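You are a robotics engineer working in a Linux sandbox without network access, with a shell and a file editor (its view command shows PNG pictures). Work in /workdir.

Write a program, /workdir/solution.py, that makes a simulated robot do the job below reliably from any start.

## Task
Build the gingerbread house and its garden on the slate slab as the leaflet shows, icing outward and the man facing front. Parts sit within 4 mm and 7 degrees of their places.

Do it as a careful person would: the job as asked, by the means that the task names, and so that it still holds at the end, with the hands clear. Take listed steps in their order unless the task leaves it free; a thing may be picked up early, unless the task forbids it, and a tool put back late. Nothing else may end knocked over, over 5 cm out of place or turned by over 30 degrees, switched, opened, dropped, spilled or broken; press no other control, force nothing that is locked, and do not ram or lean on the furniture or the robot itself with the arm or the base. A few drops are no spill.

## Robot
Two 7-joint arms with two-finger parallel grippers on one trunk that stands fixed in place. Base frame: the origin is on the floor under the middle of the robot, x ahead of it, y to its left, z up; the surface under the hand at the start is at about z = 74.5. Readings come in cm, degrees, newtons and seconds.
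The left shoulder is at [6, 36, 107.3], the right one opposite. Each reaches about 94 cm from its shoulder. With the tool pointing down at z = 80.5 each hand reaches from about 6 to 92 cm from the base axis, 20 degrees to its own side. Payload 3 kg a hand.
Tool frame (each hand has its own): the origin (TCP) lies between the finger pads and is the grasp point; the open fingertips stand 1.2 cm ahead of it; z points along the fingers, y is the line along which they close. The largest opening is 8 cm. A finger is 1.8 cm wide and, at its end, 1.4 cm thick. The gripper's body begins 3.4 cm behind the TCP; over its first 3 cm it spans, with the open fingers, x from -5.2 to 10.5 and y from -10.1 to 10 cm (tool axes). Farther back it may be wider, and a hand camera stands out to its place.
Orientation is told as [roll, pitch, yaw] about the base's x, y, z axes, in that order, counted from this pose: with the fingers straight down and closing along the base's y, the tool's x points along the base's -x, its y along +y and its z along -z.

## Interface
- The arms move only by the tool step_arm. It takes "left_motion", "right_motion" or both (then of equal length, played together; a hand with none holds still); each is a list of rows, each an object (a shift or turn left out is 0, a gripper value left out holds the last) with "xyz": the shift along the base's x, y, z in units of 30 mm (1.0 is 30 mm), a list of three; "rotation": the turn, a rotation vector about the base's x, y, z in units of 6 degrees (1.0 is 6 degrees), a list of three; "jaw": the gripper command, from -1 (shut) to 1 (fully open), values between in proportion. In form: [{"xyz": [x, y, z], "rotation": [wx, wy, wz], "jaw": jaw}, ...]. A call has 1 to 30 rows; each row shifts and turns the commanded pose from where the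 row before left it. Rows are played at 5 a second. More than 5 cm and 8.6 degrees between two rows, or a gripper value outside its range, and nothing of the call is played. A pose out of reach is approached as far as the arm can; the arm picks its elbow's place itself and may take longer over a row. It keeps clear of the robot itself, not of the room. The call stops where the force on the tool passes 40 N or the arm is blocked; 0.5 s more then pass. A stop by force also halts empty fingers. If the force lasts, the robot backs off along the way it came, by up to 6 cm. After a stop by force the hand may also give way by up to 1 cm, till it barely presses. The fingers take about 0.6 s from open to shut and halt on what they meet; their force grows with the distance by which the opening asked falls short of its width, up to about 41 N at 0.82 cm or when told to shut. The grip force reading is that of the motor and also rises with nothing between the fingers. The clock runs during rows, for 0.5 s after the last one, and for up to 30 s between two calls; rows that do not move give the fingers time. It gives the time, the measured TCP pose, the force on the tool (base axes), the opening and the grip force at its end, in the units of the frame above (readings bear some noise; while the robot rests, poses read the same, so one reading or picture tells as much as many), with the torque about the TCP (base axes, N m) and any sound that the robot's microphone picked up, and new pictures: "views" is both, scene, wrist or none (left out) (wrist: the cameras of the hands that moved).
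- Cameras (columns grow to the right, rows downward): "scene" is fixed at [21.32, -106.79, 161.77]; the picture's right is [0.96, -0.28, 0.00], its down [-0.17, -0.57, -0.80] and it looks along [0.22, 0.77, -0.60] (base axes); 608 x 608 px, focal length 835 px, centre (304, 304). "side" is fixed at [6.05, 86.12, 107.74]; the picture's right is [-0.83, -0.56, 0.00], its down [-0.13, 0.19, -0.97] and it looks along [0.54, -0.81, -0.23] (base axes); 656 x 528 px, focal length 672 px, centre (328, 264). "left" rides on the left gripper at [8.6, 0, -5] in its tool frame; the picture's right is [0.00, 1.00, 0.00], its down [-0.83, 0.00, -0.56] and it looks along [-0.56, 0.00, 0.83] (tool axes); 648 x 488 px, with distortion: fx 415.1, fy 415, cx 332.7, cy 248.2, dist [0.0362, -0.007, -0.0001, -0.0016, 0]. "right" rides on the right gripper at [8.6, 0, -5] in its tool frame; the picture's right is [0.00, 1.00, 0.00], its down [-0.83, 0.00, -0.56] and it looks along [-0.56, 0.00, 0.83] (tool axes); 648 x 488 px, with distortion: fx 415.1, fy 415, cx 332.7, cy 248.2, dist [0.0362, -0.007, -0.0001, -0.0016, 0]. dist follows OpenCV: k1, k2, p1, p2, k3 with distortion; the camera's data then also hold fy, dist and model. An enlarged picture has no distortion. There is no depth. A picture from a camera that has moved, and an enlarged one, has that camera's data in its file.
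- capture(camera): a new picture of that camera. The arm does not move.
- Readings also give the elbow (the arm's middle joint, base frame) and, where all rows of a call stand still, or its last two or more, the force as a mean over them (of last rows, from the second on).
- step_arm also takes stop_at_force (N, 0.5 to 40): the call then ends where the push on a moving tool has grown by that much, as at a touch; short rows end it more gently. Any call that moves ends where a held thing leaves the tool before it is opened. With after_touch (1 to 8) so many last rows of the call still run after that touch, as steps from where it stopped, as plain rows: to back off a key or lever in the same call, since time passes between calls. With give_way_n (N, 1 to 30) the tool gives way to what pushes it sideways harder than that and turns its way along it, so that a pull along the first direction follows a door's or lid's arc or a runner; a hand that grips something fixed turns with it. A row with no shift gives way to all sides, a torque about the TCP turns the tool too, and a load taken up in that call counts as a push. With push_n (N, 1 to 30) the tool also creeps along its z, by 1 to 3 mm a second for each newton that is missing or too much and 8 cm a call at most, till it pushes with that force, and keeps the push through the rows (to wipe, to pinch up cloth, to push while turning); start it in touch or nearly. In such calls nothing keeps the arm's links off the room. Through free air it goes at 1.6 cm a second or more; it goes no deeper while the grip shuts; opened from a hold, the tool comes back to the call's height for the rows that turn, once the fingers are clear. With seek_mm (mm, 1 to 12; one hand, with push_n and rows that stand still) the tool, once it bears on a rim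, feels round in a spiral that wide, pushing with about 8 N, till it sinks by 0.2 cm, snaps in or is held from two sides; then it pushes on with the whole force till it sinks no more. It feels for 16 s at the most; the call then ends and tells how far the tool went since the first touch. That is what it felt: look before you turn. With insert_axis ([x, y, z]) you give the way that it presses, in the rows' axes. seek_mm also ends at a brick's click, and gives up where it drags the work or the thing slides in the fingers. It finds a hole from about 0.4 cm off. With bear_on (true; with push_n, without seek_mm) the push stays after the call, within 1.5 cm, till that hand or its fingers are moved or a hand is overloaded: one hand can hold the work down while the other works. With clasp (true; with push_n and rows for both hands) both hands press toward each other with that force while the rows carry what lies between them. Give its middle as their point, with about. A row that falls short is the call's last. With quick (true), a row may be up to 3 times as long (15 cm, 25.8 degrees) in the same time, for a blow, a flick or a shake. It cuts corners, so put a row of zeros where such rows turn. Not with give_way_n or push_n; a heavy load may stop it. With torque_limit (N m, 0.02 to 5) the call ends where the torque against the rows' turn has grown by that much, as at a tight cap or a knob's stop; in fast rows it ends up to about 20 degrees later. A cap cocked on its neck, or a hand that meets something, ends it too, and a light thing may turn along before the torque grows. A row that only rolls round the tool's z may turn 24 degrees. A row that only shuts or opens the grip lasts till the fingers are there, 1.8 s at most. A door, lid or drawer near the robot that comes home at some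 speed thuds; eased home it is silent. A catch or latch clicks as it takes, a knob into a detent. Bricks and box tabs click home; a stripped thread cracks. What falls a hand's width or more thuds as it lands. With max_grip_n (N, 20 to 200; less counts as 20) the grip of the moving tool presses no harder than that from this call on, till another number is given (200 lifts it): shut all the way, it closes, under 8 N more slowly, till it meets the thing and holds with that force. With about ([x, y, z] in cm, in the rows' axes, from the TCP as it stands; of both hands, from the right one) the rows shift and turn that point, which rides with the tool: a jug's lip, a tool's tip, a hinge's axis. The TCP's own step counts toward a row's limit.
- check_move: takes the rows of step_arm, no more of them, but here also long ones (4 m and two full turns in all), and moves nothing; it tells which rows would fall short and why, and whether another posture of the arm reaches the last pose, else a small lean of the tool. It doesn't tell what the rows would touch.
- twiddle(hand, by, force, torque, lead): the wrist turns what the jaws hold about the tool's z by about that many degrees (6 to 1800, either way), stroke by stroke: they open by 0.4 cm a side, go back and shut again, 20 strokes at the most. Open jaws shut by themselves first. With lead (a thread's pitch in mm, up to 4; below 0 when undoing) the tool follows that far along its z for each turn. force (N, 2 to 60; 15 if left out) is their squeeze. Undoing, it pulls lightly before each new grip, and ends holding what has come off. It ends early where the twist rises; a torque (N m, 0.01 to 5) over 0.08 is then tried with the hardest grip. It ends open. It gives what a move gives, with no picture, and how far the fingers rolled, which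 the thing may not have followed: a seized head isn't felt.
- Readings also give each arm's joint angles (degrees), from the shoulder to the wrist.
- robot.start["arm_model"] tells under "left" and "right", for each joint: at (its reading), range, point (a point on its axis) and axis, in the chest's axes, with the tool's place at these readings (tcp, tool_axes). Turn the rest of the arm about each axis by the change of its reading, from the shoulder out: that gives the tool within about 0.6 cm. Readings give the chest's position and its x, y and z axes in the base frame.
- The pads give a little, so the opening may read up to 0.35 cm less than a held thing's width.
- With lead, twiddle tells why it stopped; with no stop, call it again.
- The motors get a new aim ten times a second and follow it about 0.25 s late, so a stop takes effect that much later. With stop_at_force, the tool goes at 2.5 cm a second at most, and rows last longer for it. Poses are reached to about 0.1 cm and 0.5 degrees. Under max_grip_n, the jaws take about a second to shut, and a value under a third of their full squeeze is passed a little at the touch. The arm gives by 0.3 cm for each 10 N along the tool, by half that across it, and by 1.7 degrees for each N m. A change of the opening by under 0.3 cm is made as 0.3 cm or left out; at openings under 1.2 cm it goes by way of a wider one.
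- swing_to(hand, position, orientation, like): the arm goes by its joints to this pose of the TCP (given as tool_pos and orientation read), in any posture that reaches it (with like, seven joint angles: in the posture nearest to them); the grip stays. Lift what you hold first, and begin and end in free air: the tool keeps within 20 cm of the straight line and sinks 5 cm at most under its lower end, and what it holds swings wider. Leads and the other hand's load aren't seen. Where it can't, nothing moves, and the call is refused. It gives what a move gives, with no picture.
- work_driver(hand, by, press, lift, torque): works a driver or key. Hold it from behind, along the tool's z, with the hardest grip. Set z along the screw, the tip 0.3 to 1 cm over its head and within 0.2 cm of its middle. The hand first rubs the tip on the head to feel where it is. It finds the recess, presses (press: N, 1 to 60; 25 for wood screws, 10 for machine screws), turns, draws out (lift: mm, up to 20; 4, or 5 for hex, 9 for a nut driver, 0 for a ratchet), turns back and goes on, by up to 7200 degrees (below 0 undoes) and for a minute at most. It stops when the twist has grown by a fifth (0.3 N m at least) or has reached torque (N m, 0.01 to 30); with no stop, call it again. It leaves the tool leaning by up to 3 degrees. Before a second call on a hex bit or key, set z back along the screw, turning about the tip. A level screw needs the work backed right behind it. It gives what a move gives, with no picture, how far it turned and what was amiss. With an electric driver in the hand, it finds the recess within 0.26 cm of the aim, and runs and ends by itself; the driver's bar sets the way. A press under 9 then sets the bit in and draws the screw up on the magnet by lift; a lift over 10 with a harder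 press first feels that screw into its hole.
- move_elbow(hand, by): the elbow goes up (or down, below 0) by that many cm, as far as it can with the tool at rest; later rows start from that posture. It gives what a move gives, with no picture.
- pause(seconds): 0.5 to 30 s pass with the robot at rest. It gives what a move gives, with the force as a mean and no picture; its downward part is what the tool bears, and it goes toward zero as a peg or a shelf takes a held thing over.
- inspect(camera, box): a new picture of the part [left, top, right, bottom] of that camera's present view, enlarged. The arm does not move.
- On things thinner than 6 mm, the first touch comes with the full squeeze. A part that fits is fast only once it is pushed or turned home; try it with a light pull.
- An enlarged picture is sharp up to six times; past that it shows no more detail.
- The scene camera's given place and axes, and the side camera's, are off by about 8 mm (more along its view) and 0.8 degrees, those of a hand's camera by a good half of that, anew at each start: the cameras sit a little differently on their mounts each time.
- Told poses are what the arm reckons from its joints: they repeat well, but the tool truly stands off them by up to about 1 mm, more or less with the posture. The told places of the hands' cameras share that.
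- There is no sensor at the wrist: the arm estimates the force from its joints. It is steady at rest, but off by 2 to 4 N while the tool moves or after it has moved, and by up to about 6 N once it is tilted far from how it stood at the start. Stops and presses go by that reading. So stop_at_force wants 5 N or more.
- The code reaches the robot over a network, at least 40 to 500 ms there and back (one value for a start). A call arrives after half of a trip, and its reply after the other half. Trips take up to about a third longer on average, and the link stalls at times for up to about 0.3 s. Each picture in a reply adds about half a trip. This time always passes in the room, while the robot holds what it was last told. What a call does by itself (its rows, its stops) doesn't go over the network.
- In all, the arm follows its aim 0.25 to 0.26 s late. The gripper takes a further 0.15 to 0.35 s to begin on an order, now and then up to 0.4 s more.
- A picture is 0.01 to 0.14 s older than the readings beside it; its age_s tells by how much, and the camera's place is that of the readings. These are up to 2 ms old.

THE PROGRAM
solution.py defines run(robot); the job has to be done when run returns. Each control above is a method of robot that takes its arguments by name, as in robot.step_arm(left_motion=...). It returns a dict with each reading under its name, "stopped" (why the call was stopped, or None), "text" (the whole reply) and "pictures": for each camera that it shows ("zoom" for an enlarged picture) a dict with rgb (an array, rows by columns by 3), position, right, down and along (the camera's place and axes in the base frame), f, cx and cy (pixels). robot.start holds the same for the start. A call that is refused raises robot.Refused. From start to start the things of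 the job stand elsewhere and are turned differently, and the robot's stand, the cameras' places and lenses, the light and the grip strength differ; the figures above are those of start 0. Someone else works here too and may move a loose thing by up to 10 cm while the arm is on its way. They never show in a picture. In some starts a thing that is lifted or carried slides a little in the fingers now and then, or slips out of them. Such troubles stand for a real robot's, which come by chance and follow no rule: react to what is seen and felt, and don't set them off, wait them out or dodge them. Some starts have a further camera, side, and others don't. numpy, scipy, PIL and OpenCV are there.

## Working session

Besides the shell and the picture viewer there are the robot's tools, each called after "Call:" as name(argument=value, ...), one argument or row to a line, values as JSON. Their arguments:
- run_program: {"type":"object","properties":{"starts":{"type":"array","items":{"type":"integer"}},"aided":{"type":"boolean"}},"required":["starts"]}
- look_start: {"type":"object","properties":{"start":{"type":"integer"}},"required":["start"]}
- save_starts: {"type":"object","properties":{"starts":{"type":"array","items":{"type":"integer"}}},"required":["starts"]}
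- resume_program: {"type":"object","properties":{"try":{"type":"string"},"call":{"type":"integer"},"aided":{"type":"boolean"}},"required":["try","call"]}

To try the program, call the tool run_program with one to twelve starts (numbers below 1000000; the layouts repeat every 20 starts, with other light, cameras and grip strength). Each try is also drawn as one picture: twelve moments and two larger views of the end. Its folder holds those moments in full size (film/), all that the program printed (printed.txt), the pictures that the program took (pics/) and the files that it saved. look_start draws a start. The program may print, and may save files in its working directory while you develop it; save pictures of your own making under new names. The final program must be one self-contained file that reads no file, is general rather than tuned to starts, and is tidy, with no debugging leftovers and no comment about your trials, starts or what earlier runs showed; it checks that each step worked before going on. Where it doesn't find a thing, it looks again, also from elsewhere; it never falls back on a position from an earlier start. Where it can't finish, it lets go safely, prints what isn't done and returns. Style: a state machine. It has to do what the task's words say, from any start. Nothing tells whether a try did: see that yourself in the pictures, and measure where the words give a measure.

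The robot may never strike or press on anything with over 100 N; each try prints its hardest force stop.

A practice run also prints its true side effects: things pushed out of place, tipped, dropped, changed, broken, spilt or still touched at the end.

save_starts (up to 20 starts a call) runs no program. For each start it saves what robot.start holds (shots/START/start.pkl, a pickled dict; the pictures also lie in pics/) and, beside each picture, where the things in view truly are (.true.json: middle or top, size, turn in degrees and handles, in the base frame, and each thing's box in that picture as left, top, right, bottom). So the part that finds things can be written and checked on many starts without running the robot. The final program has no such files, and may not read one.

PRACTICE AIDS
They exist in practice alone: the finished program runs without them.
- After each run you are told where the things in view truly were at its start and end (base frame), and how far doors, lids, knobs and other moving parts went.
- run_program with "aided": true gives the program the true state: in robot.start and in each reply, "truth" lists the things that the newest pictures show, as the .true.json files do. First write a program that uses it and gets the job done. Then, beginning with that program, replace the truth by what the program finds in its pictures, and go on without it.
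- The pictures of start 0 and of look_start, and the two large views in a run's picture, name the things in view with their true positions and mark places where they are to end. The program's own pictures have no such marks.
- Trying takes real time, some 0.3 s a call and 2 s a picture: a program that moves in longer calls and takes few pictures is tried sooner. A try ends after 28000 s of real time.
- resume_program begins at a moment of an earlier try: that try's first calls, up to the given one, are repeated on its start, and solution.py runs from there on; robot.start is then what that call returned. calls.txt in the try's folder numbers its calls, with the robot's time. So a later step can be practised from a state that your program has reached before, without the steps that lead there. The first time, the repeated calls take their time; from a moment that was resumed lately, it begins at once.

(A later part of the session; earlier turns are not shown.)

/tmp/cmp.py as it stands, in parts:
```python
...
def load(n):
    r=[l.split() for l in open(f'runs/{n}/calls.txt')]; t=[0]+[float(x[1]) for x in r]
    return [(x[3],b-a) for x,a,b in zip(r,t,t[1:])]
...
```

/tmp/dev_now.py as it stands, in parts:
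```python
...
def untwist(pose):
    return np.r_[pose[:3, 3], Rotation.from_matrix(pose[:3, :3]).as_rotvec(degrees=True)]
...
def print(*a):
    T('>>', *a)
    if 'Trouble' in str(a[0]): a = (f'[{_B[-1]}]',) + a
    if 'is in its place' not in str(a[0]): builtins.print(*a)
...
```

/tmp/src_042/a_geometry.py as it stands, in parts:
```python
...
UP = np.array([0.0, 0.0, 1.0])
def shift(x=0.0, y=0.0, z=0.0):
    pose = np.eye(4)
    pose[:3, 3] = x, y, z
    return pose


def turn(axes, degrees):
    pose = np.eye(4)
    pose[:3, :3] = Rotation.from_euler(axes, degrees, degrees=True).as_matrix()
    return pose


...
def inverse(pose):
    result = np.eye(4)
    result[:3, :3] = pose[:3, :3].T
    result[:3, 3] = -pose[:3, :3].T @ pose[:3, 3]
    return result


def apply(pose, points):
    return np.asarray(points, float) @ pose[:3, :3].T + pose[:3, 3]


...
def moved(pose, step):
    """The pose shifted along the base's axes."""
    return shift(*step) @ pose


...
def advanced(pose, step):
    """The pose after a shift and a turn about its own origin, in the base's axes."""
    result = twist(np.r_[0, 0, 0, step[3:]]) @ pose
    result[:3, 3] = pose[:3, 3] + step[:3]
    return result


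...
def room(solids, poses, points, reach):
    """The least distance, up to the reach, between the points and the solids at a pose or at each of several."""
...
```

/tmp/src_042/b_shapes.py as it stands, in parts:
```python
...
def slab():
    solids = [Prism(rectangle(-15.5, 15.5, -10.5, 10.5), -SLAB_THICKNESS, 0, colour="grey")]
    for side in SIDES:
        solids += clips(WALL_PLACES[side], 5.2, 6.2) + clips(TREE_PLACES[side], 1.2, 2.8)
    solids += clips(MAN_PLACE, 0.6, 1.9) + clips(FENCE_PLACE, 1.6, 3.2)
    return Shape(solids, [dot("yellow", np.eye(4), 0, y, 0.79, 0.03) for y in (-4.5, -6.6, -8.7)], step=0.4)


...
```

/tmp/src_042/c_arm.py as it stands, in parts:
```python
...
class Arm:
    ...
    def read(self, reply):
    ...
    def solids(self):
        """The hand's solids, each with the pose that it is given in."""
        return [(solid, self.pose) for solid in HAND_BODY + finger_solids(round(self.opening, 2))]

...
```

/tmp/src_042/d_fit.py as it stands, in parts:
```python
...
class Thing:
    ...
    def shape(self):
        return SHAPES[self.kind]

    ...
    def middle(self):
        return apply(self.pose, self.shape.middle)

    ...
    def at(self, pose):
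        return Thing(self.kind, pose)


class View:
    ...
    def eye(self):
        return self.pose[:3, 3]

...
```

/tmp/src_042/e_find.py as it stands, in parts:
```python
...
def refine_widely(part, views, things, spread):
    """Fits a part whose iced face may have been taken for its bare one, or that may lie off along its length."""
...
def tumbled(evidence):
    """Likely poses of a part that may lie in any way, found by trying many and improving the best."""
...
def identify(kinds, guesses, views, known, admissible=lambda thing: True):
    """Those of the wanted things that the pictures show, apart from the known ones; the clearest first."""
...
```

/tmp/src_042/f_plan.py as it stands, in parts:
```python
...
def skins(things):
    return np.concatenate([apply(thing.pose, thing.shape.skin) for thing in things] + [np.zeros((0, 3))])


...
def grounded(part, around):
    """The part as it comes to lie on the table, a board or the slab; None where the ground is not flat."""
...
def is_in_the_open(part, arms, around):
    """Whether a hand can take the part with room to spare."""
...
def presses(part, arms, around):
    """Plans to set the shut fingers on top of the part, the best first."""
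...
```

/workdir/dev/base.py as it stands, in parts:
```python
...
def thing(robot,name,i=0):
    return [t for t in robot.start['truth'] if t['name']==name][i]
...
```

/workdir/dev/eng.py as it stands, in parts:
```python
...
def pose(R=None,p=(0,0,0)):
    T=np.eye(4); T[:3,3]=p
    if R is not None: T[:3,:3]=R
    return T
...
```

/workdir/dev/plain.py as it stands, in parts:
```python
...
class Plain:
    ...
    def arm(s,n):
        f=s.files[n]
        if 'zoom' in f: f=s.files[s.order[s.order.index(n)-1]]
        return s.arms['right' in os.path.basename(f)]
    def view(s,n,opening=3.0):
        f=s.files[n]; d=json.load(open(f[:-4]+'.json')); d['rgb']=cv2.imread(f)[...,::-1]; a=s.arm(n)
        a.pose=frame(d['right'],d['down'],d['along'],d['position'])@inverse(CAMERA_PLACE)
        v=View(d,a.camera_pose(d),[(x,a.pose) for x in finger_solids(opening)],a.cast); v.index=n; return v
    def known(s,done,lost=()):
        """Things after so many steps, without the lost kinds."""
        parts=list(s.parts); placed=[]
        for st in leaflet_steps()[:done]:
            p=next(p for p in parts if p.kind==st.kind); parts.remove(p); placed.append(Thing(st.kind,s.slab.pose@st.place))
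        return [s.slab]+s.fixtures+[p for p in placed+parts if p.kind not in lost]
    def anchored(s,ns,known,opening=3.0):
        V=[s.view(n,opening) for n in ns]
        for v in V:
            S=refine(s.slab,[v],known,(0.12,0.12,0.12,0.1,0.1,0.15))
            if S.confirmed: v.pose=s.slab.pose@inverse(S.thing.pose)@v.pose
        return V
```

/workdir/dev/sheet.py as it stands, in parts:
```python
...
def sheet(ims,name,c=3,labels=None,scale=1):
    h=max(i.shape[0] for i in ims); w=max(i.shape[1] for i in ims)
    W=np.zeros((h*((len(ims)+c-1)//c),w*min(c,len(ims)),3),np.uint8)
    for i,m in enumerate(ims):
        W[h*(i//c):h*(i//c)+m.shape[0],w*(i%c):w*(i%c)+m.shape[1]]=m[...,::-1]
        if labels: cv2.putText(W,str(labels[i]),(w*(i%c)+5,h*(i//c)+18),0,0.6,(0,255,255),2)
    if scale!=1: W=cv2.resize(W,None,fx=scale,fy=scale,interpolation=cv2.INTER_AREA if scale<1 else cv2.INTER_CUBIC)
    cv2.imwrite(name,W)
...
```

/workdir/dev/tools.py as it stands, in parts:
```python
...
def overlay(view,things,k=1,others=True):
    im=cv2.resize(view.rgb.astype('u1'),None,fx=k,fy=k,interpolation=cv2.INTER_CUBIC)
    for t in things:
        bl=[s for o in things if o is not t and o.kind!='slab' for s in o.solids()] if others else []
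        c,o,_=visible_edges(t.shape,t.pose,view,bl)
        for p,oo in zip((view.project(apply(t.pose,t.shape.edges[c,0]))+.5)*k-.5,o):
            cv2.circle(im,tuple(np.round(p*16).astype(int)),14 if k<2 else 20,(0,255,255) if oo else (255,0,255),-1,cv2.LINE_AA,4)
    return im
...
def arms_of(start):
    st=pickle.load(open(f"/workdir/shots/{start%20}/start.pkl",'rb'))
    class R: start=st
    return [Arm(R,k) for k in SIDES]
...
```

```bash
cd /workdir; diff -q solution.py /tmp/final_042.py; cat src/f_plan.py
```

```text
# ---------------------------------------------------------------- planning

PICK_TILT, PLACE_TILT = 60.0, 50.0
STAND_OFF = 13.0
LINK_ROOM = 2.5
BOARD_CLEARANCE = TABLE_HEIGHT + 1.8
# Ways out from among the things: the shift and the turn for each cm of height.
STRAIGHT_UP = np.r_[UP, 0, 0, 0]
SLANTWISE = STRAIGHT_UP + np.random.default_rng(0).normal(size=(40, 6)) * (0.3, 0.3, 0, 1.5, 1.5, 0)

# Grips across a plate's edges: the middle (x, z), the closing line's angle from x, and the width.
EDGE_GRIPS = {"wall": [(x, 3.0, 90, 6.0) for x in (-5.55, -2.5, 0, 2.5, 5.55)],
              "door gable": [(side * 3.8, 2.4, 0, 4.8) for side in (-1, 1)] + [(0, 7.8, 90, 6.8)]
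              + [(side * 5.85, 3.52, 90, 7.05) for side in (-1, 1)],
              "plain gable": [(side * 5.85, 3.52, 90, 7.05) for side in (-1, 1)],
              "short tree": [(0, 3.0, 90, 6.0), (0, 0.5, 0, 5.6), (0, 2.7, 0, 4.6), (0, 4.6, 0, 3.6)],
              "tall tree": [(0, 0.5, 0, 5.6), (0, 2.7, 0, 4.6), (0, 4.6, 0, 3.6)],
              "man": [(0, 3.95, 0, 4.88), (0, 5.5, 0, 2.2), (0, 0.25, 0, 3.8)],
              "fence": [(0, 1.3, 0, 6.4), (0, 2.0, 0, 6.4)] + [(x, 1.7, 90, 3.4) for x in (-0.8, 0.8)]}
# Ways to set the pads on a grip's middle, with a cost: deep, by their tips, by their corners, and a little aslant.
EDGE_HOLDS = [(turn("x", roll) @ shift(aside, 0, -back), cost + abs(roll) / 8) for roll in (0, -7, 7)
              for aside, back, cost in ((0, 0, 0), (0, 0.35, 0.15), (0, 0.65, 0.6), (0, 0.95, 1.2), (0, 1.05, 2.0),
                                        (0.5, 0.92, 1.7), (-0.5, 0.92, 1.7), (0.5, 1.04, 2.4), (-0.5, 1.04, 2.4))]
KNOB_HOLDS = [(shift(z=-back), cost) for back, cost in ((0.6, 0), (0.85, 0.3), (1.1, 0.9))]


def skins(things):
    return np.concatenate([apply(thing.pose, thing.shape.skin) for thing in things] + [np.zeros((0, 3))])


def opening_for(width, play):
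    return round(min(width + play, FULL_OPENING), 1)


@dataclass(eq=False)
class Grip:
    """The tool's pose in a part's frame, the width between the pads, and how poor a hold it is."""
    kind: str
    pose: np.ndarray
    width: float
    cost: float = 0.0

    def resembles(self, other):
        return (np.abs(self.pose - other.pose) < (0.3, 0.3, 0.3, 0.9)).all()

    @cached_property
    def fits(self):
        """Whether the fingers get there, and meet the part first where they are meant to."""
        skin = SHAPES[self.kind].skin
        way_in = np.array([self.pose @ shift(z=-back) for back in (0, 1.5, 3)])
        return (room(finger_solids(round(self.width + 0.4, 1)), self.pose, skin, 0.2) > 0
                and room(finger_solids(opening_for(self.width, GRASP_PLAY)), way_in, skin, 0.3).min() > 0.2)


def grip_centres(kind):
    """Poses whose y is a line to close along, with the width there, a cost, and the ways to set the pads on it."""
    body = SHAPES[kind].solids[0]
    if kind == "stick":
        for y in (0, -3, 3):
            yield shift(y=y) @ turn("z", 90), 1.0, abs(y) / 2, [(shift(z=-0.8), 0)]
        return
    pad = np.mgrid[-0.8:0.81:0.2, -0.8:0.81:0.2].reshape(2, -1).T
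    for point in np.mgrid[-5.6:5.7:0.8, -6.6:11:0.6].reshape(2, -1).T:
        depth = -outline_distance(body.outline, np.r_[[point], pad + point])
        if (depth > 0).mean() > 0.35 and depth[0] < 2.1:
            cost = 2 * (depth <= 0).mean() + abs(point[0]) / 4 + 0.5 * max(0, 1.8 - depth[0]) + 2 * (kind == "roof")
            centre = body.pose @ shift(*point, (body.low + body.high) / 2) @ inverse(FACING)
            yield centre, THICKNESS, cost, [(shift(z=-0.25), 0)]
    for x, z, angle, width in EDGE_GRIPS.get(kind, []):
        yield shift(x, 0, z) @ turn("y", angle) @ turn("z", 90), width, 1.8 + abs(x) / 4, EDGE_HOLDS
    if kind == "roof":
        for y in (0, -3.5, 3.5):
            yield shift(0, y, THICKNESS / 2) @ turn("z", 90), 7.2, 1.8 + abs(y) / 4, EDGE_HOLDS
        for angle in (0, 90):
            yield shift(z=THICKNESS + 0.8) @ turn("z", angle), 1.7, 0, KNOB_HOLDS


@lru_cache(maxsize=None)
def grips(kind):
    """All grips that keep the hand's body off the part itself."""
    shape, found = SHAPES[kind], []
    points = np.r_[shape.solids[0].corners, few(shape.skin, 100)]
    rounds = np.array([turn("y", angle) @ turn("z", flip) @ FINGERS_DOWN
                       for angle in range(0, 360, 15) for flip in (0, 180)])
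    for centre, width, cost, holds in grip_centres(kind):
        for hold, extra in holds:
            poses = centre @ rounds @ hold
            found += [Grip(kind, pose, width, cost + extra + 2.5 * (0.4 - spare))
                      for pose, spare in zip(poses, room(HAND_BODY, poses, points, 0.4)) if spare > 0.25]
    return found


def equivalents(kind, pose):
    """The poses in which a part looks the same."""
    if kind == "stick":
        return [pose @ turn("z", flip) @ turn("y", roll) for flip in (0, 180) for roll in range(0, 360, 15)]
    return [pose, pose @ turn("z", 180)] if kind in ("roof", "short tree", "tall tree", "fence") else [pose]


def slant(tools, limit):
    """A cost for how far the tool is from pointing down; steep beyond the limit, and soon infinite."""
    tilts = np.degrees(np.arccos(np.clip(-tools[..., 2, 2], -1, 1)))
    return np.where(tilts < limit + 14, tilts ** 2 / 2500 + np.maximum(tilts - limit, 0) / 2.5, np.inf)


def floor_under(part):
    return min(lowest(part.shape.solids, part.pose), TABLE_HEIGHT + BOARD_THICKNESS + 0.3)


def crowding(tool, width, play, points, floor, slack=0.0):
    """A cost for how little room the hand has, shut at this pose and open on its way there; infinite for none."""
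    def too_tight():
        return fingers + slack <= 0.07 or body + slack <= 0.3

    way_in = np.array([tool @ shift(z=-back) for back in (0.0, 1.5, APPROACH)])
    opened, shut = (finger_solids(opening_for(width, extra)) for extra in (play, 0))
    body, fingers = lowest(HAND_BODY, tool) - BOARD_CLEARANCE + 0.8, lowest(opened, tool) - floor
    if not too_tight():
        body = min(body, room(HAND_BODY, way_in, points, 1.2).min())
    if not too_tight():
        fingers = min(fingers, room(opened, way_in, points, 0.4).min(), room(shut, tool, points, 0.4))
    return np.inf if too_tight() else 2.5 * (1.2 - body) + 3 * (0.4 - fingers)


def posture(arm, tool, around):
    """Joint angles that reach the pose with the arm clear of the points, or None."""
    joints = arm.chain.solve(tool)
    return joints if joints is not None and arm.chain.link_room(joints, around) > LINK_ROOM else None


def strain(arm, tool, rise, around):
    """A cost for how near the arm is to its limits at this pose and above it; infinite where it cannot get there."""
    cost = 0.0
    for pose in (tool, moved(tool, rise * UP), tool @ shift(z=-APPROACH)):
        joints = posture(arm, pose, around)
        failures = sum(np.less(gap(pose, dead_end), (3, 20)).all() for dead_end in arm.dead_ends)
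        if joints is None or failures > 1:
            return np.inf
        cost = max(cost, max(AT_EASE - arm.chain.ease(joints), 0) / 8 + abs(joints[2]) / 100 + 2 * failures)
    return cost


def arm_gap(arm, joints, other, other_joints):
    (a, a_radii), (b, b_radii) = arm.chain.spheres(joints), other.chain.spheres(other_joints)
    return (np.linalg.norm(a[:, None] - b, axis=2) - a_radii[:, None] - b_radii).min()


@dataclass
class Plan:
    """A hand and its grip; where the part goes to, and how far above that it is let go."""
    cost: float = np.inf
    arm: Arm = None
    grip: Grip = None
    goal: np.ndarray = None
    drop: float = 0.0

    def __bool__(self):
        return bool(self.cost < np.inf)

    def plus(self, cost):
        return replace(self, cost=self.cost + cost)


def cheapest(plans):
    return min(plans, key=lambda plan: plan.cost, default=Plan())


class Planner:
    """Chooses hands and grips for one part among the other things, and avoids grips that have failed."""

    def __init__(self, arms, part, target, rise, others, failures):
        self.arms, self.part, self.rise, self.others = arms, part, rise, others
        self.goals = equivalents(part.kind, target)
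        self.around = skins(others)
        self.at_part, self.at_target = (self.around[np.linalg.norm(self.around - pose[:3, 3], axis=1) < 30]
                                        for pose in (part.pose, target))
        self.grips = grips(part.kind)
        self.poses = np.array([grip.pose for grip in self.grips])
        self.costs = np.array([grip.cost + 1.5 * sum(map(grip.resembles, failures)) for grip in self.grips])
        self.pick_slants = slant(part.pose @ self.poses, PICK_TILT)
        self.place_slants = np.min([slant(goal @ self.poses, PLACE_TILT) for goal in self.goals], axis=0)
        self.floor = floor_under(part)
        self.fitting, self.setting = lru_cache(None)(self.fitting), lru_cache(None)(self.setting)

    def taking(self, index):
        """A plan for each hand that can take the part where it lies with the grip of this number."""
        grip = self.grips[index]
        tool = self.part.pose @ grip.pose
        cost = crowding(tool, grip.width, GRASP_PLAY, self.at_part, self.floor)
        if cost == np.inf or not grip.fits:
            return []
        cost += self.costs[index] + self.pick_slants[index]
        plans = [Plan(cost + np.linalg.norm(tool[:3, 3] - arm.chain.shoulder) / 60, arm, grip) for arm in self.arms]
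        return list(filter(None, (plan.plus(strain(plan.arm, tool, 3, self.around)) for plan in plans)))

    def fitting(self, grip, slack=0.0):
        """Plans for how a hand with this grip has room at the part's place."""
        def plan(goal, drop):
            tool = moved(goal @ grip.pose, drop * UP)
            cost = crowding(tool, grip.width, RELEASE_PLAY, self.at_target, 0, slack) + 2.5 * drop
            return Plan(cost, None, grip, goal, drop)

        slants = slant(np.array(self.goals) @ grip.pose, PLACE_TILT + 40 * slack)
        plans = [cheapest(plan(self.goals[i], drop) for drop in (0.05, 0.35)).plus(slants[i])
                 for i in np.argsort(slants)[:6] if slants[i] < np.inf]
        return list(filter(None, plans))

    def setting(self, arm, grip, slack=0.0):
        """The best way for this hand and grip to set the part in its place."""
        return cheapest(replace(plan, arm=arm).plus(strain(arm, plan.goal @ grip.pose, self.rise, self.around))
                        for plan in self.fitting(grip, slack))

    def transfer(self):
        """The best plan by which one hand takes the part and sets it in."""
        best, bounds = Plan(), self.costs + self.pick_slants + self.place_slants
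        for index in np.argsort(bounds):
            if bounds[index] + 0.6 >= best.cost:
                break
            best = cheapest([best] + [self.setting(plan.arm, plan.grip).plus(plan.cost) for plan in self.taking(index)])
        return best

    @cached_property
    def takings(self):
        """All plans to take the part, the best first."""
        plans = [plan for index in np.flatnonzero(self.pick_slants < np.inf) for plan in self.taking(index)]
        return sorted(plans, key=lambda plan: plan.cost)

    def fetch(self):
        """The best plan to take the part, only to put it down again."""
        return cheapest(self.takings)

    def relay(self):
        """The best plan to take the part such that the other hand can take it over and set it in."""
        tried, plans = [], []
        for plan in self.takings:
            if not any(plan.arm is earlier.arm and plan.grip.resembles(earlier.grip) for earlier in tried):
                tried.append(plan)
                plans += filter(None, [plan.plus(self.handover(plan.arm, plan.grip).cost)])
            if len(plans) == 8 or len(tried) == 40:
                break
        return cheapest(plans)

    def handover(self, giver, held, meeting=None):
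        """The best plan for the other hand to take the part over; its goal is where the hands meet."""
        taker = next(arm for arm in self.arms if arm is not giver)
        skin = few(hand_skin(opening_for(held.width, RELEASE_PLAY)), 700)
        skin = np.concatenate([apply(held.pose @ shift(z=-back), skin) for back in (0, 5)])
        options, bounds = [], self.costs + self.place_slants
        apart = self.poses[:, :3, 2] @ held.pose[:3, 2] < 0.4
        for index in (i for i in np.argsort(bounds) if apart[i] and bounds[i] < np.inf):
            grip = self.grips[index]
            way_in = np.array([grip.pose @ shift(z=-back) for back in (0, 4, 8)])
            if len(options) < 40 and self.fitting(grip, 0.0) and grip.fits:
                spare = room(HAND_BODY + finger_solids(opening_for(grip.width, GRASP_PLAY)), way_in, skin, 2.0).min()
                if spare > 0.6 and self.setting(taker, grip):
                    options.append(self.setting(taker, grip).plus(self.costs[index] + 2 - spare))
        for plan in sorted(options, key=lambda plan: plan.cost)[:12]:
            for pose in self.meetings(giver, held, plan.grip) if meeting is None else [meeting]:
                if self.can_meet(pose, (giver, held), (taker, plan.grip)):
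                    return replace(plan, goal=pose)
        return Plan()

    def meetings(self, giver, held, grip):
        """Poses of the part in which both hands come slantwise from above, each from its own side."""
        a, b = held.pose[:3, 2], grip.pose[:3, 2]
        up, across = -unit(a + b), unit(b - a) * giver.chain.outward
        level = inverse(frame(np.cross(across, up), across, up, self.part.shape.middle))
        middle = self.goals[0][:3, 3]
        for height, ahead, aside, yaw in product((11, 17, 24), (0, 8), (0, -14, 14), (0, -35, 35, -70, 70)):
            yield shift(middle[0] + ahead, aside, TABLE_HEIGHT + height) @ turn("z", yaw) @ level

    def can_meet(self, pose, *hands):
        """Whether both hands reach the part there, with room around them and between the arms."""
        postures = []
        for arm, grip in hands:
            tools = np.array([pose @ grip.pose @ shift(z=-back) for back in (0, STAND_OFF)])
            postures.append([posture(arm, tool, self.around) for tool in tools])
            if (any(joints is None for joints in postures[-1]) or lowest(HAND_BODY, tools[0]) < BOARD_CLEARANCE + 1.5
                    or room(HAND_BODY + finger_solids(FULL_OPENING), tools, self.around, 2).min() < 2):
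                return False
        return (room(self.part.shape.solids, pose, self.around, 2) >= 2
                and all(arm_gap(hands[0][0], postures[0][i], hands[1][0], postures[1][1 - i]) > 3.5 for i in (0, 1)))


def grounded(part, around):
    """The part as it comes to lie on the table, a board or the slab; None where the ground is not flat."""
    pose, solids = part.pose, part.shape.solids
    if part.kind in PLATES:
        normal = pose[:3, 1] * np.sign(pose[2, 1])
        tilt = unit(np.cross(normal, UP)) * np.degrees(np.arccos(min(normal[2], 1)))
        pose = shift(*part.middle) @ twist(np.r_[0, 0, 0, tilt]) @ shift(*-part.middle) @ pose
    for ground in TABLE_HEIGHT + np.array([0, BOARD_THICKNESS, SLAB_THICKNESS]):
        laid = moved(pose, (ground - lowest(solids, pose)) * UP)
        if ground < lowest(solids, part.pose) + 0.4 and room(solids, moved(laid, 0.3 * UP), around, 0.3) > 0.2:
            return part.at(laid)
    return None


def is_in_the_open(part, arms, around):
    """Whether a hand can take the part with room to spare."""
    options, floor = grips(part.kind), floor_under(part)
    tools = part.pose @ np.array([grip.pose for grip in options])
    for index in np.flatnonzero(slant(tools, 21) < np.inf):
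        grip, tool = options[index], tools[index]
        if (crowding(tool, grip.width, GRASP_PLAY, around, floor) < 1.2 and grip.fits
                and any(strain(arm, tool, 3, around) < 2 for arm in arms)):
            return True
    return False


def presses(part, arms, around):
    """Plans to set the shut fingers on top of the part, the best first."""
    spots = part.shape.spots[part.shape.colour]
    points = apply(part.pose, spots[spots[:, 1] @ part.pose[2, :3] > 0.6, 0])
    points = points[np.argsort(np.linalg.norm(points - part.middle, axis=1))]
    plans = []
    for point, yaw, tilt in product(points[::1 + len(points) // 7], range(0, 360, 20), (0, 25, -25, 45, -45, 58, -58)):
        tool = shift(*point) @ turn("yz", (tilt, yaw)) @ FINGERS_DOWN @ shift(z=-1.2)
        tool = moved(tool, (point[2] - lowest(finger_solids(0), tool)) * UP)
        cost = crowding(tool, 0, 0, around, TABLE_HEIGHT) + slant(tool, 90) + np.linalg.norm(point - part.middle) / 2
        if cost < np.inf:
            grip = Grip(part.kind, inverse(part.pose) @ tool, 0)
            plans += filter(None, [Plan(cost + strain(arm, tool, 0, around), arm, grip) for arm in arms])
    return sorted(plans, key=lambda plan: plan.cost)


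def dragging(part, arms, slab, others):
    """A plan to draw a lying part, under the shut fingers, by the shortest way to where it can be taken."""
    around, solids = skins(others), part.shape.solids
    around = around[np.linalg.norm(around - part.middle, axis=1) < 35]
    plans = [] if part.kind in PLATES and abs(part.pose[2, 1]) < 0.2 else presses(part, arms, around)
    least_room = min(room(solids, moved(part.pose, 0.2 * UP), around, 0.2), 0.15) - 0.1
    foremost = min(apply(inverse(slab.pose), part.middle)[1], -8)
    moves = product((3, 5, 8, 12), range(0, 360, 30), (0, 30, -30, 60, -60, 90, -90)) if plans else []
    for distance, way, yaw in sorted(moves, key=lambda move: move[0] + abs(move[2]) / 15):
        step = np.r_[distance * turn("z", way)[:3, 0], yaw * UP]
        poses = np.array([advanced(shift(*part.middle), share * step) @ shift(*-part.middle) @ part.pose
                          for share in np.linspace(0, 1, 2 + int(distance + abs(yaw) / 15))[1:]])
        if (apply(inverse(slab.pose), part.middle + step[:3])[1] < foremost
                or room(solids, shift(z=0.2) @ poses, around, 0.2).min() < least_room):
            continue
        end = grounded(part.at(poses[-1]), around)
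        for plan in plans[:60] if end and is_in_the_open(end, arms, around) else []:
            tools = poses @ plan.grip.pose
            if (all(crowding(tool, 0, 0, around, TABLE_HEIGHT) < 2.5 for tool in tools[::-1])
                    and is_steady(plan.arm, part.pose @ plan.grip.pose, tools[-1], around)):
                return replace(plan, goal=poses[-1])
    return Plan()


def is_steady(arm, start, end, around):
    """Whether the arm gets from one pose to the other in a straight line without a change of its posture."""
    first = arm.chain.solve(start)
    last = arm.chain.follow(end, first)
    return (arm.chain.ease(last) > JOINT_MARGIN and np.abs(last - first).max() < 110
            and arm.chain.clears_column(last) and arm.chain.link_room(last, around) > LINK_ROOM)


def way_out(part, others):
    """The direction in which the part comes free most easily."""
    ways = [UP] + [unit((x, y, 1)) for x, y in arc(0, 0, 1, count=6)]
    around = skins(others)
    spare = [room(part.shape.solids, np.array([moved(part.pose, way * far) for far in (1, 2, 3, 4)]), around, 0.3).sum()
             for way in ways]
    return ways[0 if spare[0] > max(spare) - 1.0 else np.argmax(spare)]


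def stations(arm, other, centre, others, directions):
    """Those of the camera's distances, azimuths and elevations that are within reach and clear."""
    around = skins(others)
    for direction in directions:
        tool = looking(centre, *direction)
        joints = posture(arm, tool, around)
        if (joints is not None and tool[0, 3] > 18 and arm_gap(arm, joints, other, other.joints) > 5
                and room(HAND_BODY + finger_solids(FULL_OPENING), tool, around, 4) >= 4):
            yield tool, joints


def viewpoints(arm, other, thing, others, descent):
    """Tool poses from which the arm's camera sees the thing well, now and after a descent; the best first."""
    spots = np.concatenate([few(spots, 60 if colour == thing.shape.colour else 12)
                            for colour, spots in thing.shape.spots.items() if colour != "bare"])
    points, normals = apply(thing.pose, spots[:, 0]), spots[:, 1] @ thing.pose[:3, :3].T
    standing, centre = blockers_for(thing, others), thing.middle - descent / 2 * UP

    def visibility(eye, lower):
        sight = unit(eye - points + lower)
        shown = np.clip((sight * normals).sum(1), 0, 0.7)
        for solid, pose in standing + [(solid, moved(pose, -lower)) for solid, pose in other.solids()]:
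            shown[solid.hides(apply(inverse(pose), points - lower + 0.3 * sight), apply(inverse(pose), eye))] = 0
        return shown.mean()

    found, other_sight = [], unit((other.pose @ CAMERA_PLACE)[:3, 3] - thing.middle)
    for tool, joints in stations(arm, other, centre, others + [thing],
                                 product((28, 36), range(0, 360, 20), (25, 40, 55, 75))):
        eye = (tool @ CAMERA_PLACE)[:3, 3]
        effort = np.linalg.norm(eye - centre) / 200 + np.abs(joints - arm.joints).max() / 800
        sameness = 0.3 * (unit(eye - centre) @ other_sight) ** 2 if other.held else 0
        found.append((min(visibility(eye, lower * UP) for lower in {0, descent}) * (1 - effort - sameness), tool))
    return [tool for _, tool in sorted(found, key=lambda option: -option[0])]


def routes(arm, other, goal, others, floor):
    """Clear ways to the goal, the lowest first: up to one pose, by the joints to another, and down."""
    around = skins(others)
    load = [(HAND_BODY + finger_solids(round(arm.opening, 1)), np.eye(4))]
    load += [(arm.held.shape.solids, arm.in_hand)] if arm.held else []

    def apart(joints):
        return arm_gap(arm, joints, other, other.joints)

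    def spare(tool):
        return min(room(solids, tool @ pose, around, 2.5) for solids, pose in load)

    def clear(tool, joints):
        return (all(lowest(solids, tool @ pose) > floor + 2 for solids, pose in load) and spare(tool) >= 2.5
                and apart(joints) > least_gap and arm.chain.link_room(joints, around) > LINK_ROOM)

    def climb(foot, seed, way):
        least_room, least_ease = min(spare(foot), 0.8) - 0.1, min(arm.chain.ease(seed), 3)
        least_apart = min(apart(seed) - 0.5, 2.5)
        for height in (0, 3, 6, 10, 14, 19, 25) if way is STRAIGHT_UP else (1.5, 3, 4.5, 6, 8, 10, 12, 14, 17, 20):
            tool = advanced(foot, height * way)
            joints = arm.chain.follow(tool, seed) if height else seed
            if height and (arm.chain.ease(joints) < least_ease or np.abs(joints - seed).max() > 45
                           or apart(joints) < least_apart or way is not STRAIGHT_UP and spare(tool) < least_room):
                return
            if clear(tool, joints):
                yield height, tool, joints
            seed = joints

    def ladder(foot, seed):
        rungs = []
        for way in [STRAIGHT_UP, *SLANTWISE]:
            top = max((tool[2, 3] for _, tool, _ in rungs), default=0)
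            if top > TABLE_HEIGHT + 19:
                break
            rungs += [rung for rung in climb(foot, seed, way) if rung[1][2, 3] > top]
        return rungs

    final, least_gap = arm.chain.solve(goal), min(1.5, apart(arm.joints) - 0.5)
    if final is None or apart(final) < 3:
        return
    for (_, start, first), (_, end, last) in sorted(product(ladder(arm.aim, arm.joints), ladder(goal, final)),
                                                    key=lambda pair: pair[0][0] + pair[1][0]):
        count = int(gap(start, end)[0] / 2 + np.abs(last - first).max() / 10) + 1
        if all(clear(arm.chain.forward(joints)[0], joints) for joints in np.linspace(first, last, count + 2)[1:-1]):
            yield start, end, last


def free_spots(arm, slab, others):
    """Tool poses that have the held part just above the table or a board; open places that both arms reach first."""
    around, part = skins(others), arm.held
    load = [(HAND_BODY + finger_solids(FULL_OPENING), np.eye(4)), (part.shape.solids, arm.in_hand)]
    spots = []
    for x, y in product(range(-9, 21, 2), range(-39, 40, 3)):
        point = slab.middle + (x, y, 0)
        distances = np.linalg.norm(around[:, :2] - point[:2], axis=1)
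        ground = around[distances < 1, 2].max(initial=TABLE_HEIGHT)
        if ground < TABLE_HEIGHT + BOARD_THICKNESS + 0.2:
            edge, tall = (distances[around[:, 2] > ground + height].min(initial=15) for height in (0.3, 4))
            far_reach = np.linalg.norm(np.abs(point[:2]) + np.abs(arm.chain.shoulder[:2]) * (-1, 1))
            spots.append((min(edge, 6) + 0.4 * tall - max(far_reach - 66, 0) / 1.5, np.r_[point[:2], ground]))
    for (_, spot), yaw in product(sorted(spots, key=lambda spot: -spot[0]), (0, 45, -45, 90, -90)):
        tool = shift(*spot) @ turn("z", yaw) @ shift(*-part.middle) @ arm.pose
        tool = moved(tool, UP * (spot[2] + 1.6 - min(lowest(solids, tool @ pose) for solids, pose in load)))
        if (all(room(solids, tool @ pose, around, 1.5) >= 1.5 for solids, pose in load)
                and strain(arm, tool, 2, around) < 2):
            yield moved(tool, 1.5 * UP)
```

View /workdir/runs/042_start618/film.png

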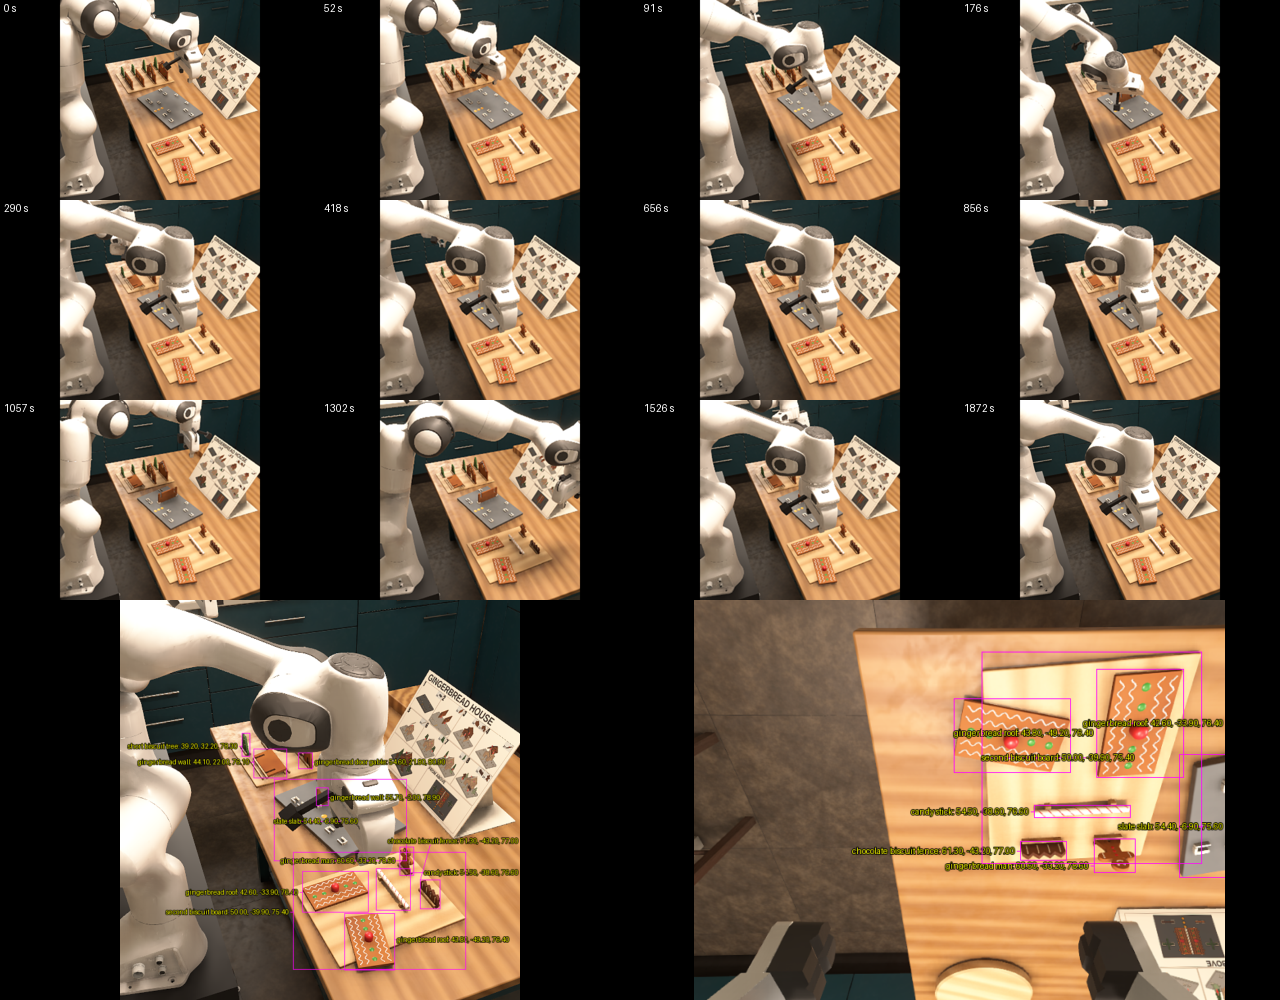

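```bash
cd /workdir; export PYTHONPATH=dev:/tmp:$PYTHONPATH; export OMP_NUM_THREADS=1 OPENBLAS_NUM_THREADS=1
python3 - <<'E'
s=open('/tmp/m.py').read(); i=s.index('D={'); j=s.index('kinds=[')
D='''D={601:"56.6 -12.1 -99;59.8 -8.0 78.9 170;54.7 -11.7 81.5 -99;58.7 -23.8 78.9 -99;58.7 -23.7 79.9 -9;58.5 -16.0 85.6 -99;58.4 -16.9 78.9 -10;63.5 -13.2 81.5 81;62.3 -1.6 78.9 81;62.3 -1.6 79.9 171;59.8 -8.9 85.6 81;51.1 -2.6 79.2 -100;48.4 -19.3 77.6 81;59.1 -12.4 87.7 81",
602:"52.1 -7.5 -95;54.9 -3.2 78.9 175;50.0 -7.3 81.5 -95;55.1 -19.1 78.9 -95;55.1 -19.1 79.9 175;54.3 -11.3 85.6 85;54.2 -12.2 78.9 -5;59.0 -8.1 81.5 85;56.9 3.4 78.9 85;56.9 3.4 79.9 -4;54.8 -4.2 85.6 -95;45.8 1.5 79.2 -95;44.5 -15.4 77.6 85;54.6 -7.7 87.7 85",
605:"46.1 -5.7 -88;48.4 -1.1 78.9 -178;44.0 -5.7 81.5 -88;50.5 -16.8 78.9 -88;50.5 -16.8 79.9 -177;48.5 -2.0 85.6 92;48.8 -10.1 78.9 2;53.1 -5.3 81.5 92;49.7 5.8 78.9 -88;49.7 5.7 79.9 2;48.8 -9.1 85.6 -88;38.8 2.5 79.2 -88;39.5 -14.4 77.6 92;48.8 -5.5 87.7 -88",
607:"38.5 -4.8 -89;40.9 -0.2 78.9 -180;36.4 -4.8 81.5 -89;42.5 -16.0 78.9 -89;42.5 -16.0 79.9 -179;40.9 -1.2 85.6 -90;41.0 -9.2 78.9 1;45.5 -4.7 81.5 91;42.4 6.5 78.9 91;42.3 6.5 79.9 1;41.0 -8.3 85.6 90;31.4 3.6 79.2 -90;31.6 -13.3 77.6 -89;40.9 -4.7 87.7 -90",
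610:"50.4 -1.8 -99;53.5 2.2 78.9 171;48.4 -1.5 81.5 -99;52.5 -13.5 78.9 -99;52.5 -13.6 79.9 171;52.3 -5.8 85.6 81;52.1 -6.7 78.9 -9;57.3 -3.0 81.5 81;56.1 8.8 78.9 -99;56.1 8.8 79.9 171;53.5 1.2 85.6 81;44.8 7.7 79.2 -99;42.1 -9.0 77.6 81;52.9 -2.3 87.7 81",
611:"56.6 -1.2 -83;58.5 3.5 78.9 -172;54.6 -1.5 81.5 -83;62.0 -11.9 78.9 97;62.0 -11.9 79.9 -173;59.6 -4.4 85.6 98;59.6 -5.4 78.9 8;63.4 -0.3 81.5 97;59.1 10.4 78.9 -83;59.1 10.4 79.9 7;58.6 2.7 85.6 98;48.6 6.3 79.2 -83;50.8 -10.5 77.6 98;59.1 -0.9 87.8 98",
612:"56.8 -7.0 -88;59.1 -2.5 78.9 -178;54.8 -7.1 81.5 -88;61.3 -18.1 78.9 -88;61.2 -18.1 79.9 -177;59.5 -10.5 85.6 -88;59.5 -11.4 78.9 2;63.8 -6.7 81.5 92;60.3 4.4 78.9 -88;60.3 4.5 79.9 2;59.2 -3.4 85.6 92;49.5 1.2 79.2 -88;50.2 -15.8 77.6 93;59.4 -6.9 87.7 92",
613:"57.2 -2.2 -90;59.6 2.3 78.9 -180;55.1 -2.2 81.5 -90;61.2 -13.6 78.9 -89;61.2 -13.6 79.9 -179;59.7 1.3 85.6 -90;59.6 -6.7 78.9 0;64.1 -2.2 81.5 90;61.1 9.0 78.9 -90;61.1 9.0 79.9 0;59.7 -5.8 85.6 90;50.2 6.2 79.2 -91;50.2 -10.7 77.6 91;59.6 -2.2 87.7 90",
615:"53.4 -10.6 -92;55.9 -6.2 78.9 178;51.3 -10.5 81.5 -92;57.0 -22.0 78.9 -92;57.0 -22.0 79.9 -2;55.7 -14.2 85.6 89;55.7 -15.2 78.9 -1;60.3 -10.8 81.5 88;57.6 0.5 78.9 -92;57.6 0.4 79.9 -2;55.9 -7.1 85.6 -91;46.6 -1.9 79.2 -93;46.1 -18.9 77.6 88;55.8 -10.7 87.7 89",
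617:"46.5 -6.4 -82;48.3 -1.6 78.9 -172;44.5 -6.6 81.5 -82;52.1 -17.1 78.9 -82;52.1 -17.1 79.9 -172;49.5 -9.5 85.6 -82;49.6 -10.5 78.9 8;53.4 -5.3 81.5 98;48.9 5.3 78.9 -82;48.8 5.2 79.9 8;48.5 -2.4 85.6 -82;38.4 1.1 79.2 -81;40.8 -15.8 77.6 98;49.0 -5.9 87.7 -82",
619:"48.9 -7.6 -85;51.0 -3.0 78.9 -175;46.9 -7.9 81.5 -85;53.8 -18.5 78.9 -86;53.8 -18.5 79.9 -176;51.6 -11.1 85.6 -85;51.8 -12.0 78.9 5;55.9 -7.2 81.5 95;51.9 3.9 78.9 -85;51.9 3.9 79.9 4;51.0 -4.0 85.6 -85;41.2 0.3 79.2 -86;42.6 -16.6 77.6 95;51.5 -7.5 87.7 95"}
'''
exec(s[:i]+D+s[j:])
E
cp runs/042_start618/calls.txt /tmp/c618.txt; awk '$4=="pause"{print}' /tmp/c618.txt | head -20; ls runs/042_start618/pics | sort -n | awk -F_ '$1>95 && $1<200' | tr '\n' ' '
```

```text
601 worst 2.0 mm (tall tree)  worst 1 deg (wall)
602 worst 1.7 mm (tall tree)  worst 1 deg (tall tree)
605 worst 2.3 mm (stick)  worst 1 deg (tall tree)
607 worst 2.0 mm (tall tree)  worst 1 deg (wall)
610 worst 1.4 mm (roof)  worst 0 deg (wall)
611 worst 1.6 mm (plain gable)  worst 1 deg (wall)
612 worst 1.2 mm (tall tree)  worst 1 deg (tall tree)
613 worst 1.4 mm (tall tree)  worst 1 deg (short tree)
615 worst 2.5 mm (tall tree)  worst 1 deg (roof)
617 worst 1.7 mm (tall tree)  worst 1 deg (man)
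619 worst 2.1 mm (plain gable)  worst 1 deg (short tree)
120 208.0 s pause
137 255.2 s pause
154 300.9 s pause
170 347.6 s pause
187 394.5 s pause
205 443.4 s pause
223 491.9 s pause
240 540.5 s pause
292 656.3 s pause
360 797.3 s pause
448 996.7 s pause
525 1160.0 s pause
615 1348.2 s pause
694 1509.3 s pause
783 1700.3 s pause
864 1867.7 s pause
104_left.json 104_left.png 105_right.json 105_right.png 106_zoom.json 106_zoom.png 112_left.json 112_left.png 113_right.json 113_right.png 114_zoom.json 114_zoom.png 118_left.json 118_left.png 119_right.json 119_right.png 120_zoom.json 120_zoom.png 127_left.json 127_left.png 128_zoom.json 128_zoom.png 134_left.json 134_left.png 137_left.json 137_left.png 148_left.json 148_left.png 151_left.json 151_left.png 155_left.json 155_left.png 158_left.json 158_left.png 162_left.json 162_left.png 163_zoom.json 163_zoom.png 168_left.json 168_left.png 172_left.json 172_left.png 176_left.json 176_left.png 179_left.json 179_left.png 182_left.json 182_left.png 183_zoom.json 183_zoom.png 186_left.json 186_left.png 191_left.json 191_left.png 194_left.json 194_left.png 198_left.json 198_left.png 
```

```bash
cd /workdir; export PYTHONPATH=dev:/tmp:$PYTHONPATH; export OMP_NUM_THREADS=1 OPENBLAS_NUM_THREADS=1
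cat > /tmp/u1.py <<'E'
from plain import *
R=Plain('042_start618'); K=R.known(1,[]); print([(p.kind,p.middle.round(1)) for p in K])
K=[k for k in K if not(k.kind=='wall' and k.middle[1]>10)]
V=R.anchored([148,151,155,158],K,0.0)
F=identify(['wall'],lambda e:tumbled(e),V,K); w=F[0]; print(w.middle,w.pose)
z=R.view(163,0.0); S=refine_widely(w,[z],K,(0.35,0.35,.25,3,3,3)); print(S.merit,S.thing.middle); print(S.thing.pose)
b=[k for k in K if k.kind=='first board'][0]; print('in board',untwist(inverse(b.pose)@S.thing.pose), apply(inverse(b.pose),S.thing.shape.solids[0].corners@np.eye(3)*0+apply(S.thing.pose,S.thing.shape.solids[0].corners))[[0,1,2]])
pickle.dump(dict(known=[(k.kind,k.pose) for k in K],wall=S.thing.pose),open('/tmp/u618.pkl','wb'))
sheet([overlay(z,[S.thing,b])]+[overlay(v,[S.thing]) for v in V[:3]],'/tmp/s.png',2,list('1234'),1.0)
E
python3 /tmp/u1.py
```

```text
[('slab', array([54.3, -6.9, 75.6])), ('leaflet', array([84.7, -6. , 88.1])), ('first board', array([51.1, 25.6, 75.3])), ('second board', array([ 50. , -39.9,  75.4])), ('wall', array([55.6, -1.9, 78.9])), ('short tree', array([39.2, 32.2, 78.4])), ('roof', array([ 42.6, -33.9,  76.4])), ('roof', array([ 43.7, -49.1,  76.3])), ('short tree', array([46.2, 32.7, 78.3])), ('wall', array([47.1, 21.3, 78.2])), ('tall tree', array([53.7, 33.3, 79.3])), ('stick', array([ 54.5, -38.5,  76.6])), ('door gable', array([54.5, 21.8, 80.9])), ('man', array([ 60.7, -33.1,  78.6])), ('fence', array([ 61.4, -43.1,  76.9])), ('tall tree', array([61.7, 33.9, 79.3])), ('plain gable', array([62.6, 22.4, 80.8]))]
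[43.98 22.08 76.12] [[ 0.08 -0.12 -0.99 46.95]
 [-1.   -0.01 -0.08 22.31]
 [-0.    0.99 -0.12 76.47]
 [ 0.    0.    0.    1.  ]]
0.7653842448977717 [44.05 22.05 76.07]
[[ 0.08 -0.16 -0.98 47.01]
 [-1.   -0.02 -0.08 22.29]
 [-0.    0.99 -0.16 76.55]
 [ 0.    0.    0.    1.  ]]
in board [ 2.96 -4.37  1.24 99.13  0.35 -0.01] [[  9.17  -4.4    1.57]
 [  9.19 -10.33   0.62]
 [  8.11 -10.33   0.62]]
```

View /tmp/s.png

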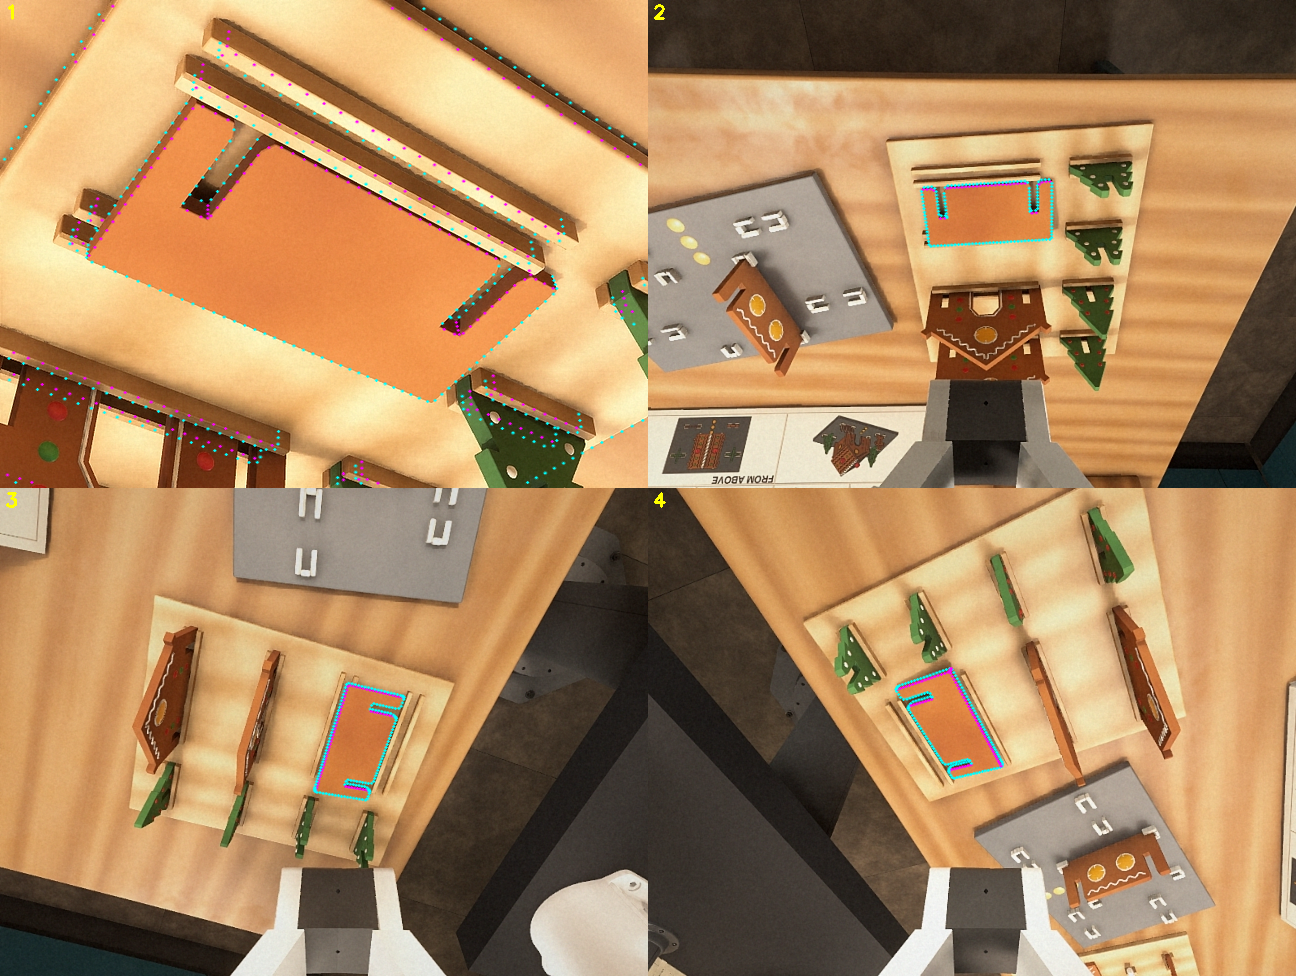

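```bash
cd /workdir; export PYTHONPATH=dev:/tmp:$PYTHONPATH; export OMP_NUM_THREADS=1 OPENBLAS_NUM_THREADS=1; sed -n '/^def room/,/^def /p;/^def lowest/,/^def /p' src/a_geometry.py
cat > /tmp/u2.py <<'E'
from plain import *
D=pickle.load(open('/tmp/u618.pkl','rb')); K=[Thing(*k) for k in D['known']]; part=Thing('wall',D['wall']); arms=arms_of(18); slab=K[0]
around, solids = skins(K), part.shape.solids
around = around[np.linalg.norm(around - part.middle, axis=1) < 35]
t=time.time(); plans=presses(part,arms,around); print(len(plans),time.time()-t)
for p in plans[:60:6]: print(p.arm.side,round(p.cost,1),p.grip.pose[:3,3],(part.pose@p.grip.pose)[:3,2])
print('room now',room(solids, moved(part.pose, 0.2 * UP), around, 0.2))
least_room = min(room(solids, moved(part.pose, 0.2 * UP), around, 0.2), 0.15) - 0.1
foremost = min(apply(inverse(slab.pose), part.middle)[1], -8)
for distance, way, yaw in product((3, 5, 8, 12), range(0, 360, 30), (0, 30, -30, 60, -60, 90, -90)):
    step = np.r_[distance * turn("z", way)[:3, 0], yaw * UP]
    poses = np.array([advanced(shift(*part.middle), share * step) @ shift(*-part.middle) @ part.pose for share in np.linspace(0, 1, 2 + int(distance + abs(yaw) / 15))[1:]])
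    r=room(solids, shift(z=0.2) @ poses, around, 0.2).min()
    if r>=least_room-0.15:
        g=grounded(part.at(poses[-1]), around)
        print(distance,way,yaw,'room %.2f'%r,'front',apply(inverse(slab.pose), part.middle + step[:3])[1] < foremost,'grounded',bool(g),'open',is_in_the_open(g or part.at(poses[-1]),arms,around))
E
python3 /tmp/u2.py
```

```text
def room(solids, poses, points, reach):
    """The least distance, up to the reach, between the points and the solids at a pose or at each of several."""
    corners = np.concatenate([solid.corners for solid in solids])
    local = (points - poses[..., None, :3, 3]) @ poses[..., :3, :3]
    near = ((local > corners.min(0) - reach) & (local < corners.max(0) + reach)).all(-1)
    distances = np.full(near.shape, float(reach))
    distances[near] = np.min([solid.distance(local[near], reach) for solid in solids], axis=0)
    return distances.min(-1, initial=reach)


def lowest(solids, pose):
def lowest(solids, pose):
    return min(apply(pose, solid.corners)[:, 2].min() for solid in solids)
176 4.935513019561768
right 0.3 [-0.    1.53  2.51] [ 0. -0. -1.]
right 0.9 [1.77 1.53 3.11] [ 0.  0. -1.]
left 1.2 [1.9  1.71 3.58] [ 0.4   0.14 -0.91]
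right 1.2 [1.77 1.53 3.11] [ 0.  0. -1.]
left 1.5 [1.77 1.53 3.11] [ 0.  0. -1.]
left 1.7 [2.26 1.71 3.78] [ 0.54  0.45 -0.71]
left 1.8 [-2.37  1.53  1.91] [ 0. -0. -1.]
left 1.8 [3.08 1.71 2.38] [ 0.4   0.14 -0.91]
right 1.8 [-0.46  1.67  2.71] [ 0.21 -0.37 -0.91]
right 1.9 [2.26 1.71 3.78] [ 0.54  0.45 -0.71]
room now 0.11484196224396065
3 270 0 room 0.10 front False grounded False open False
3 300 0 room -0.08 front False grounded False open False
5 270 0 room -0.05 front False grounded False open True
```

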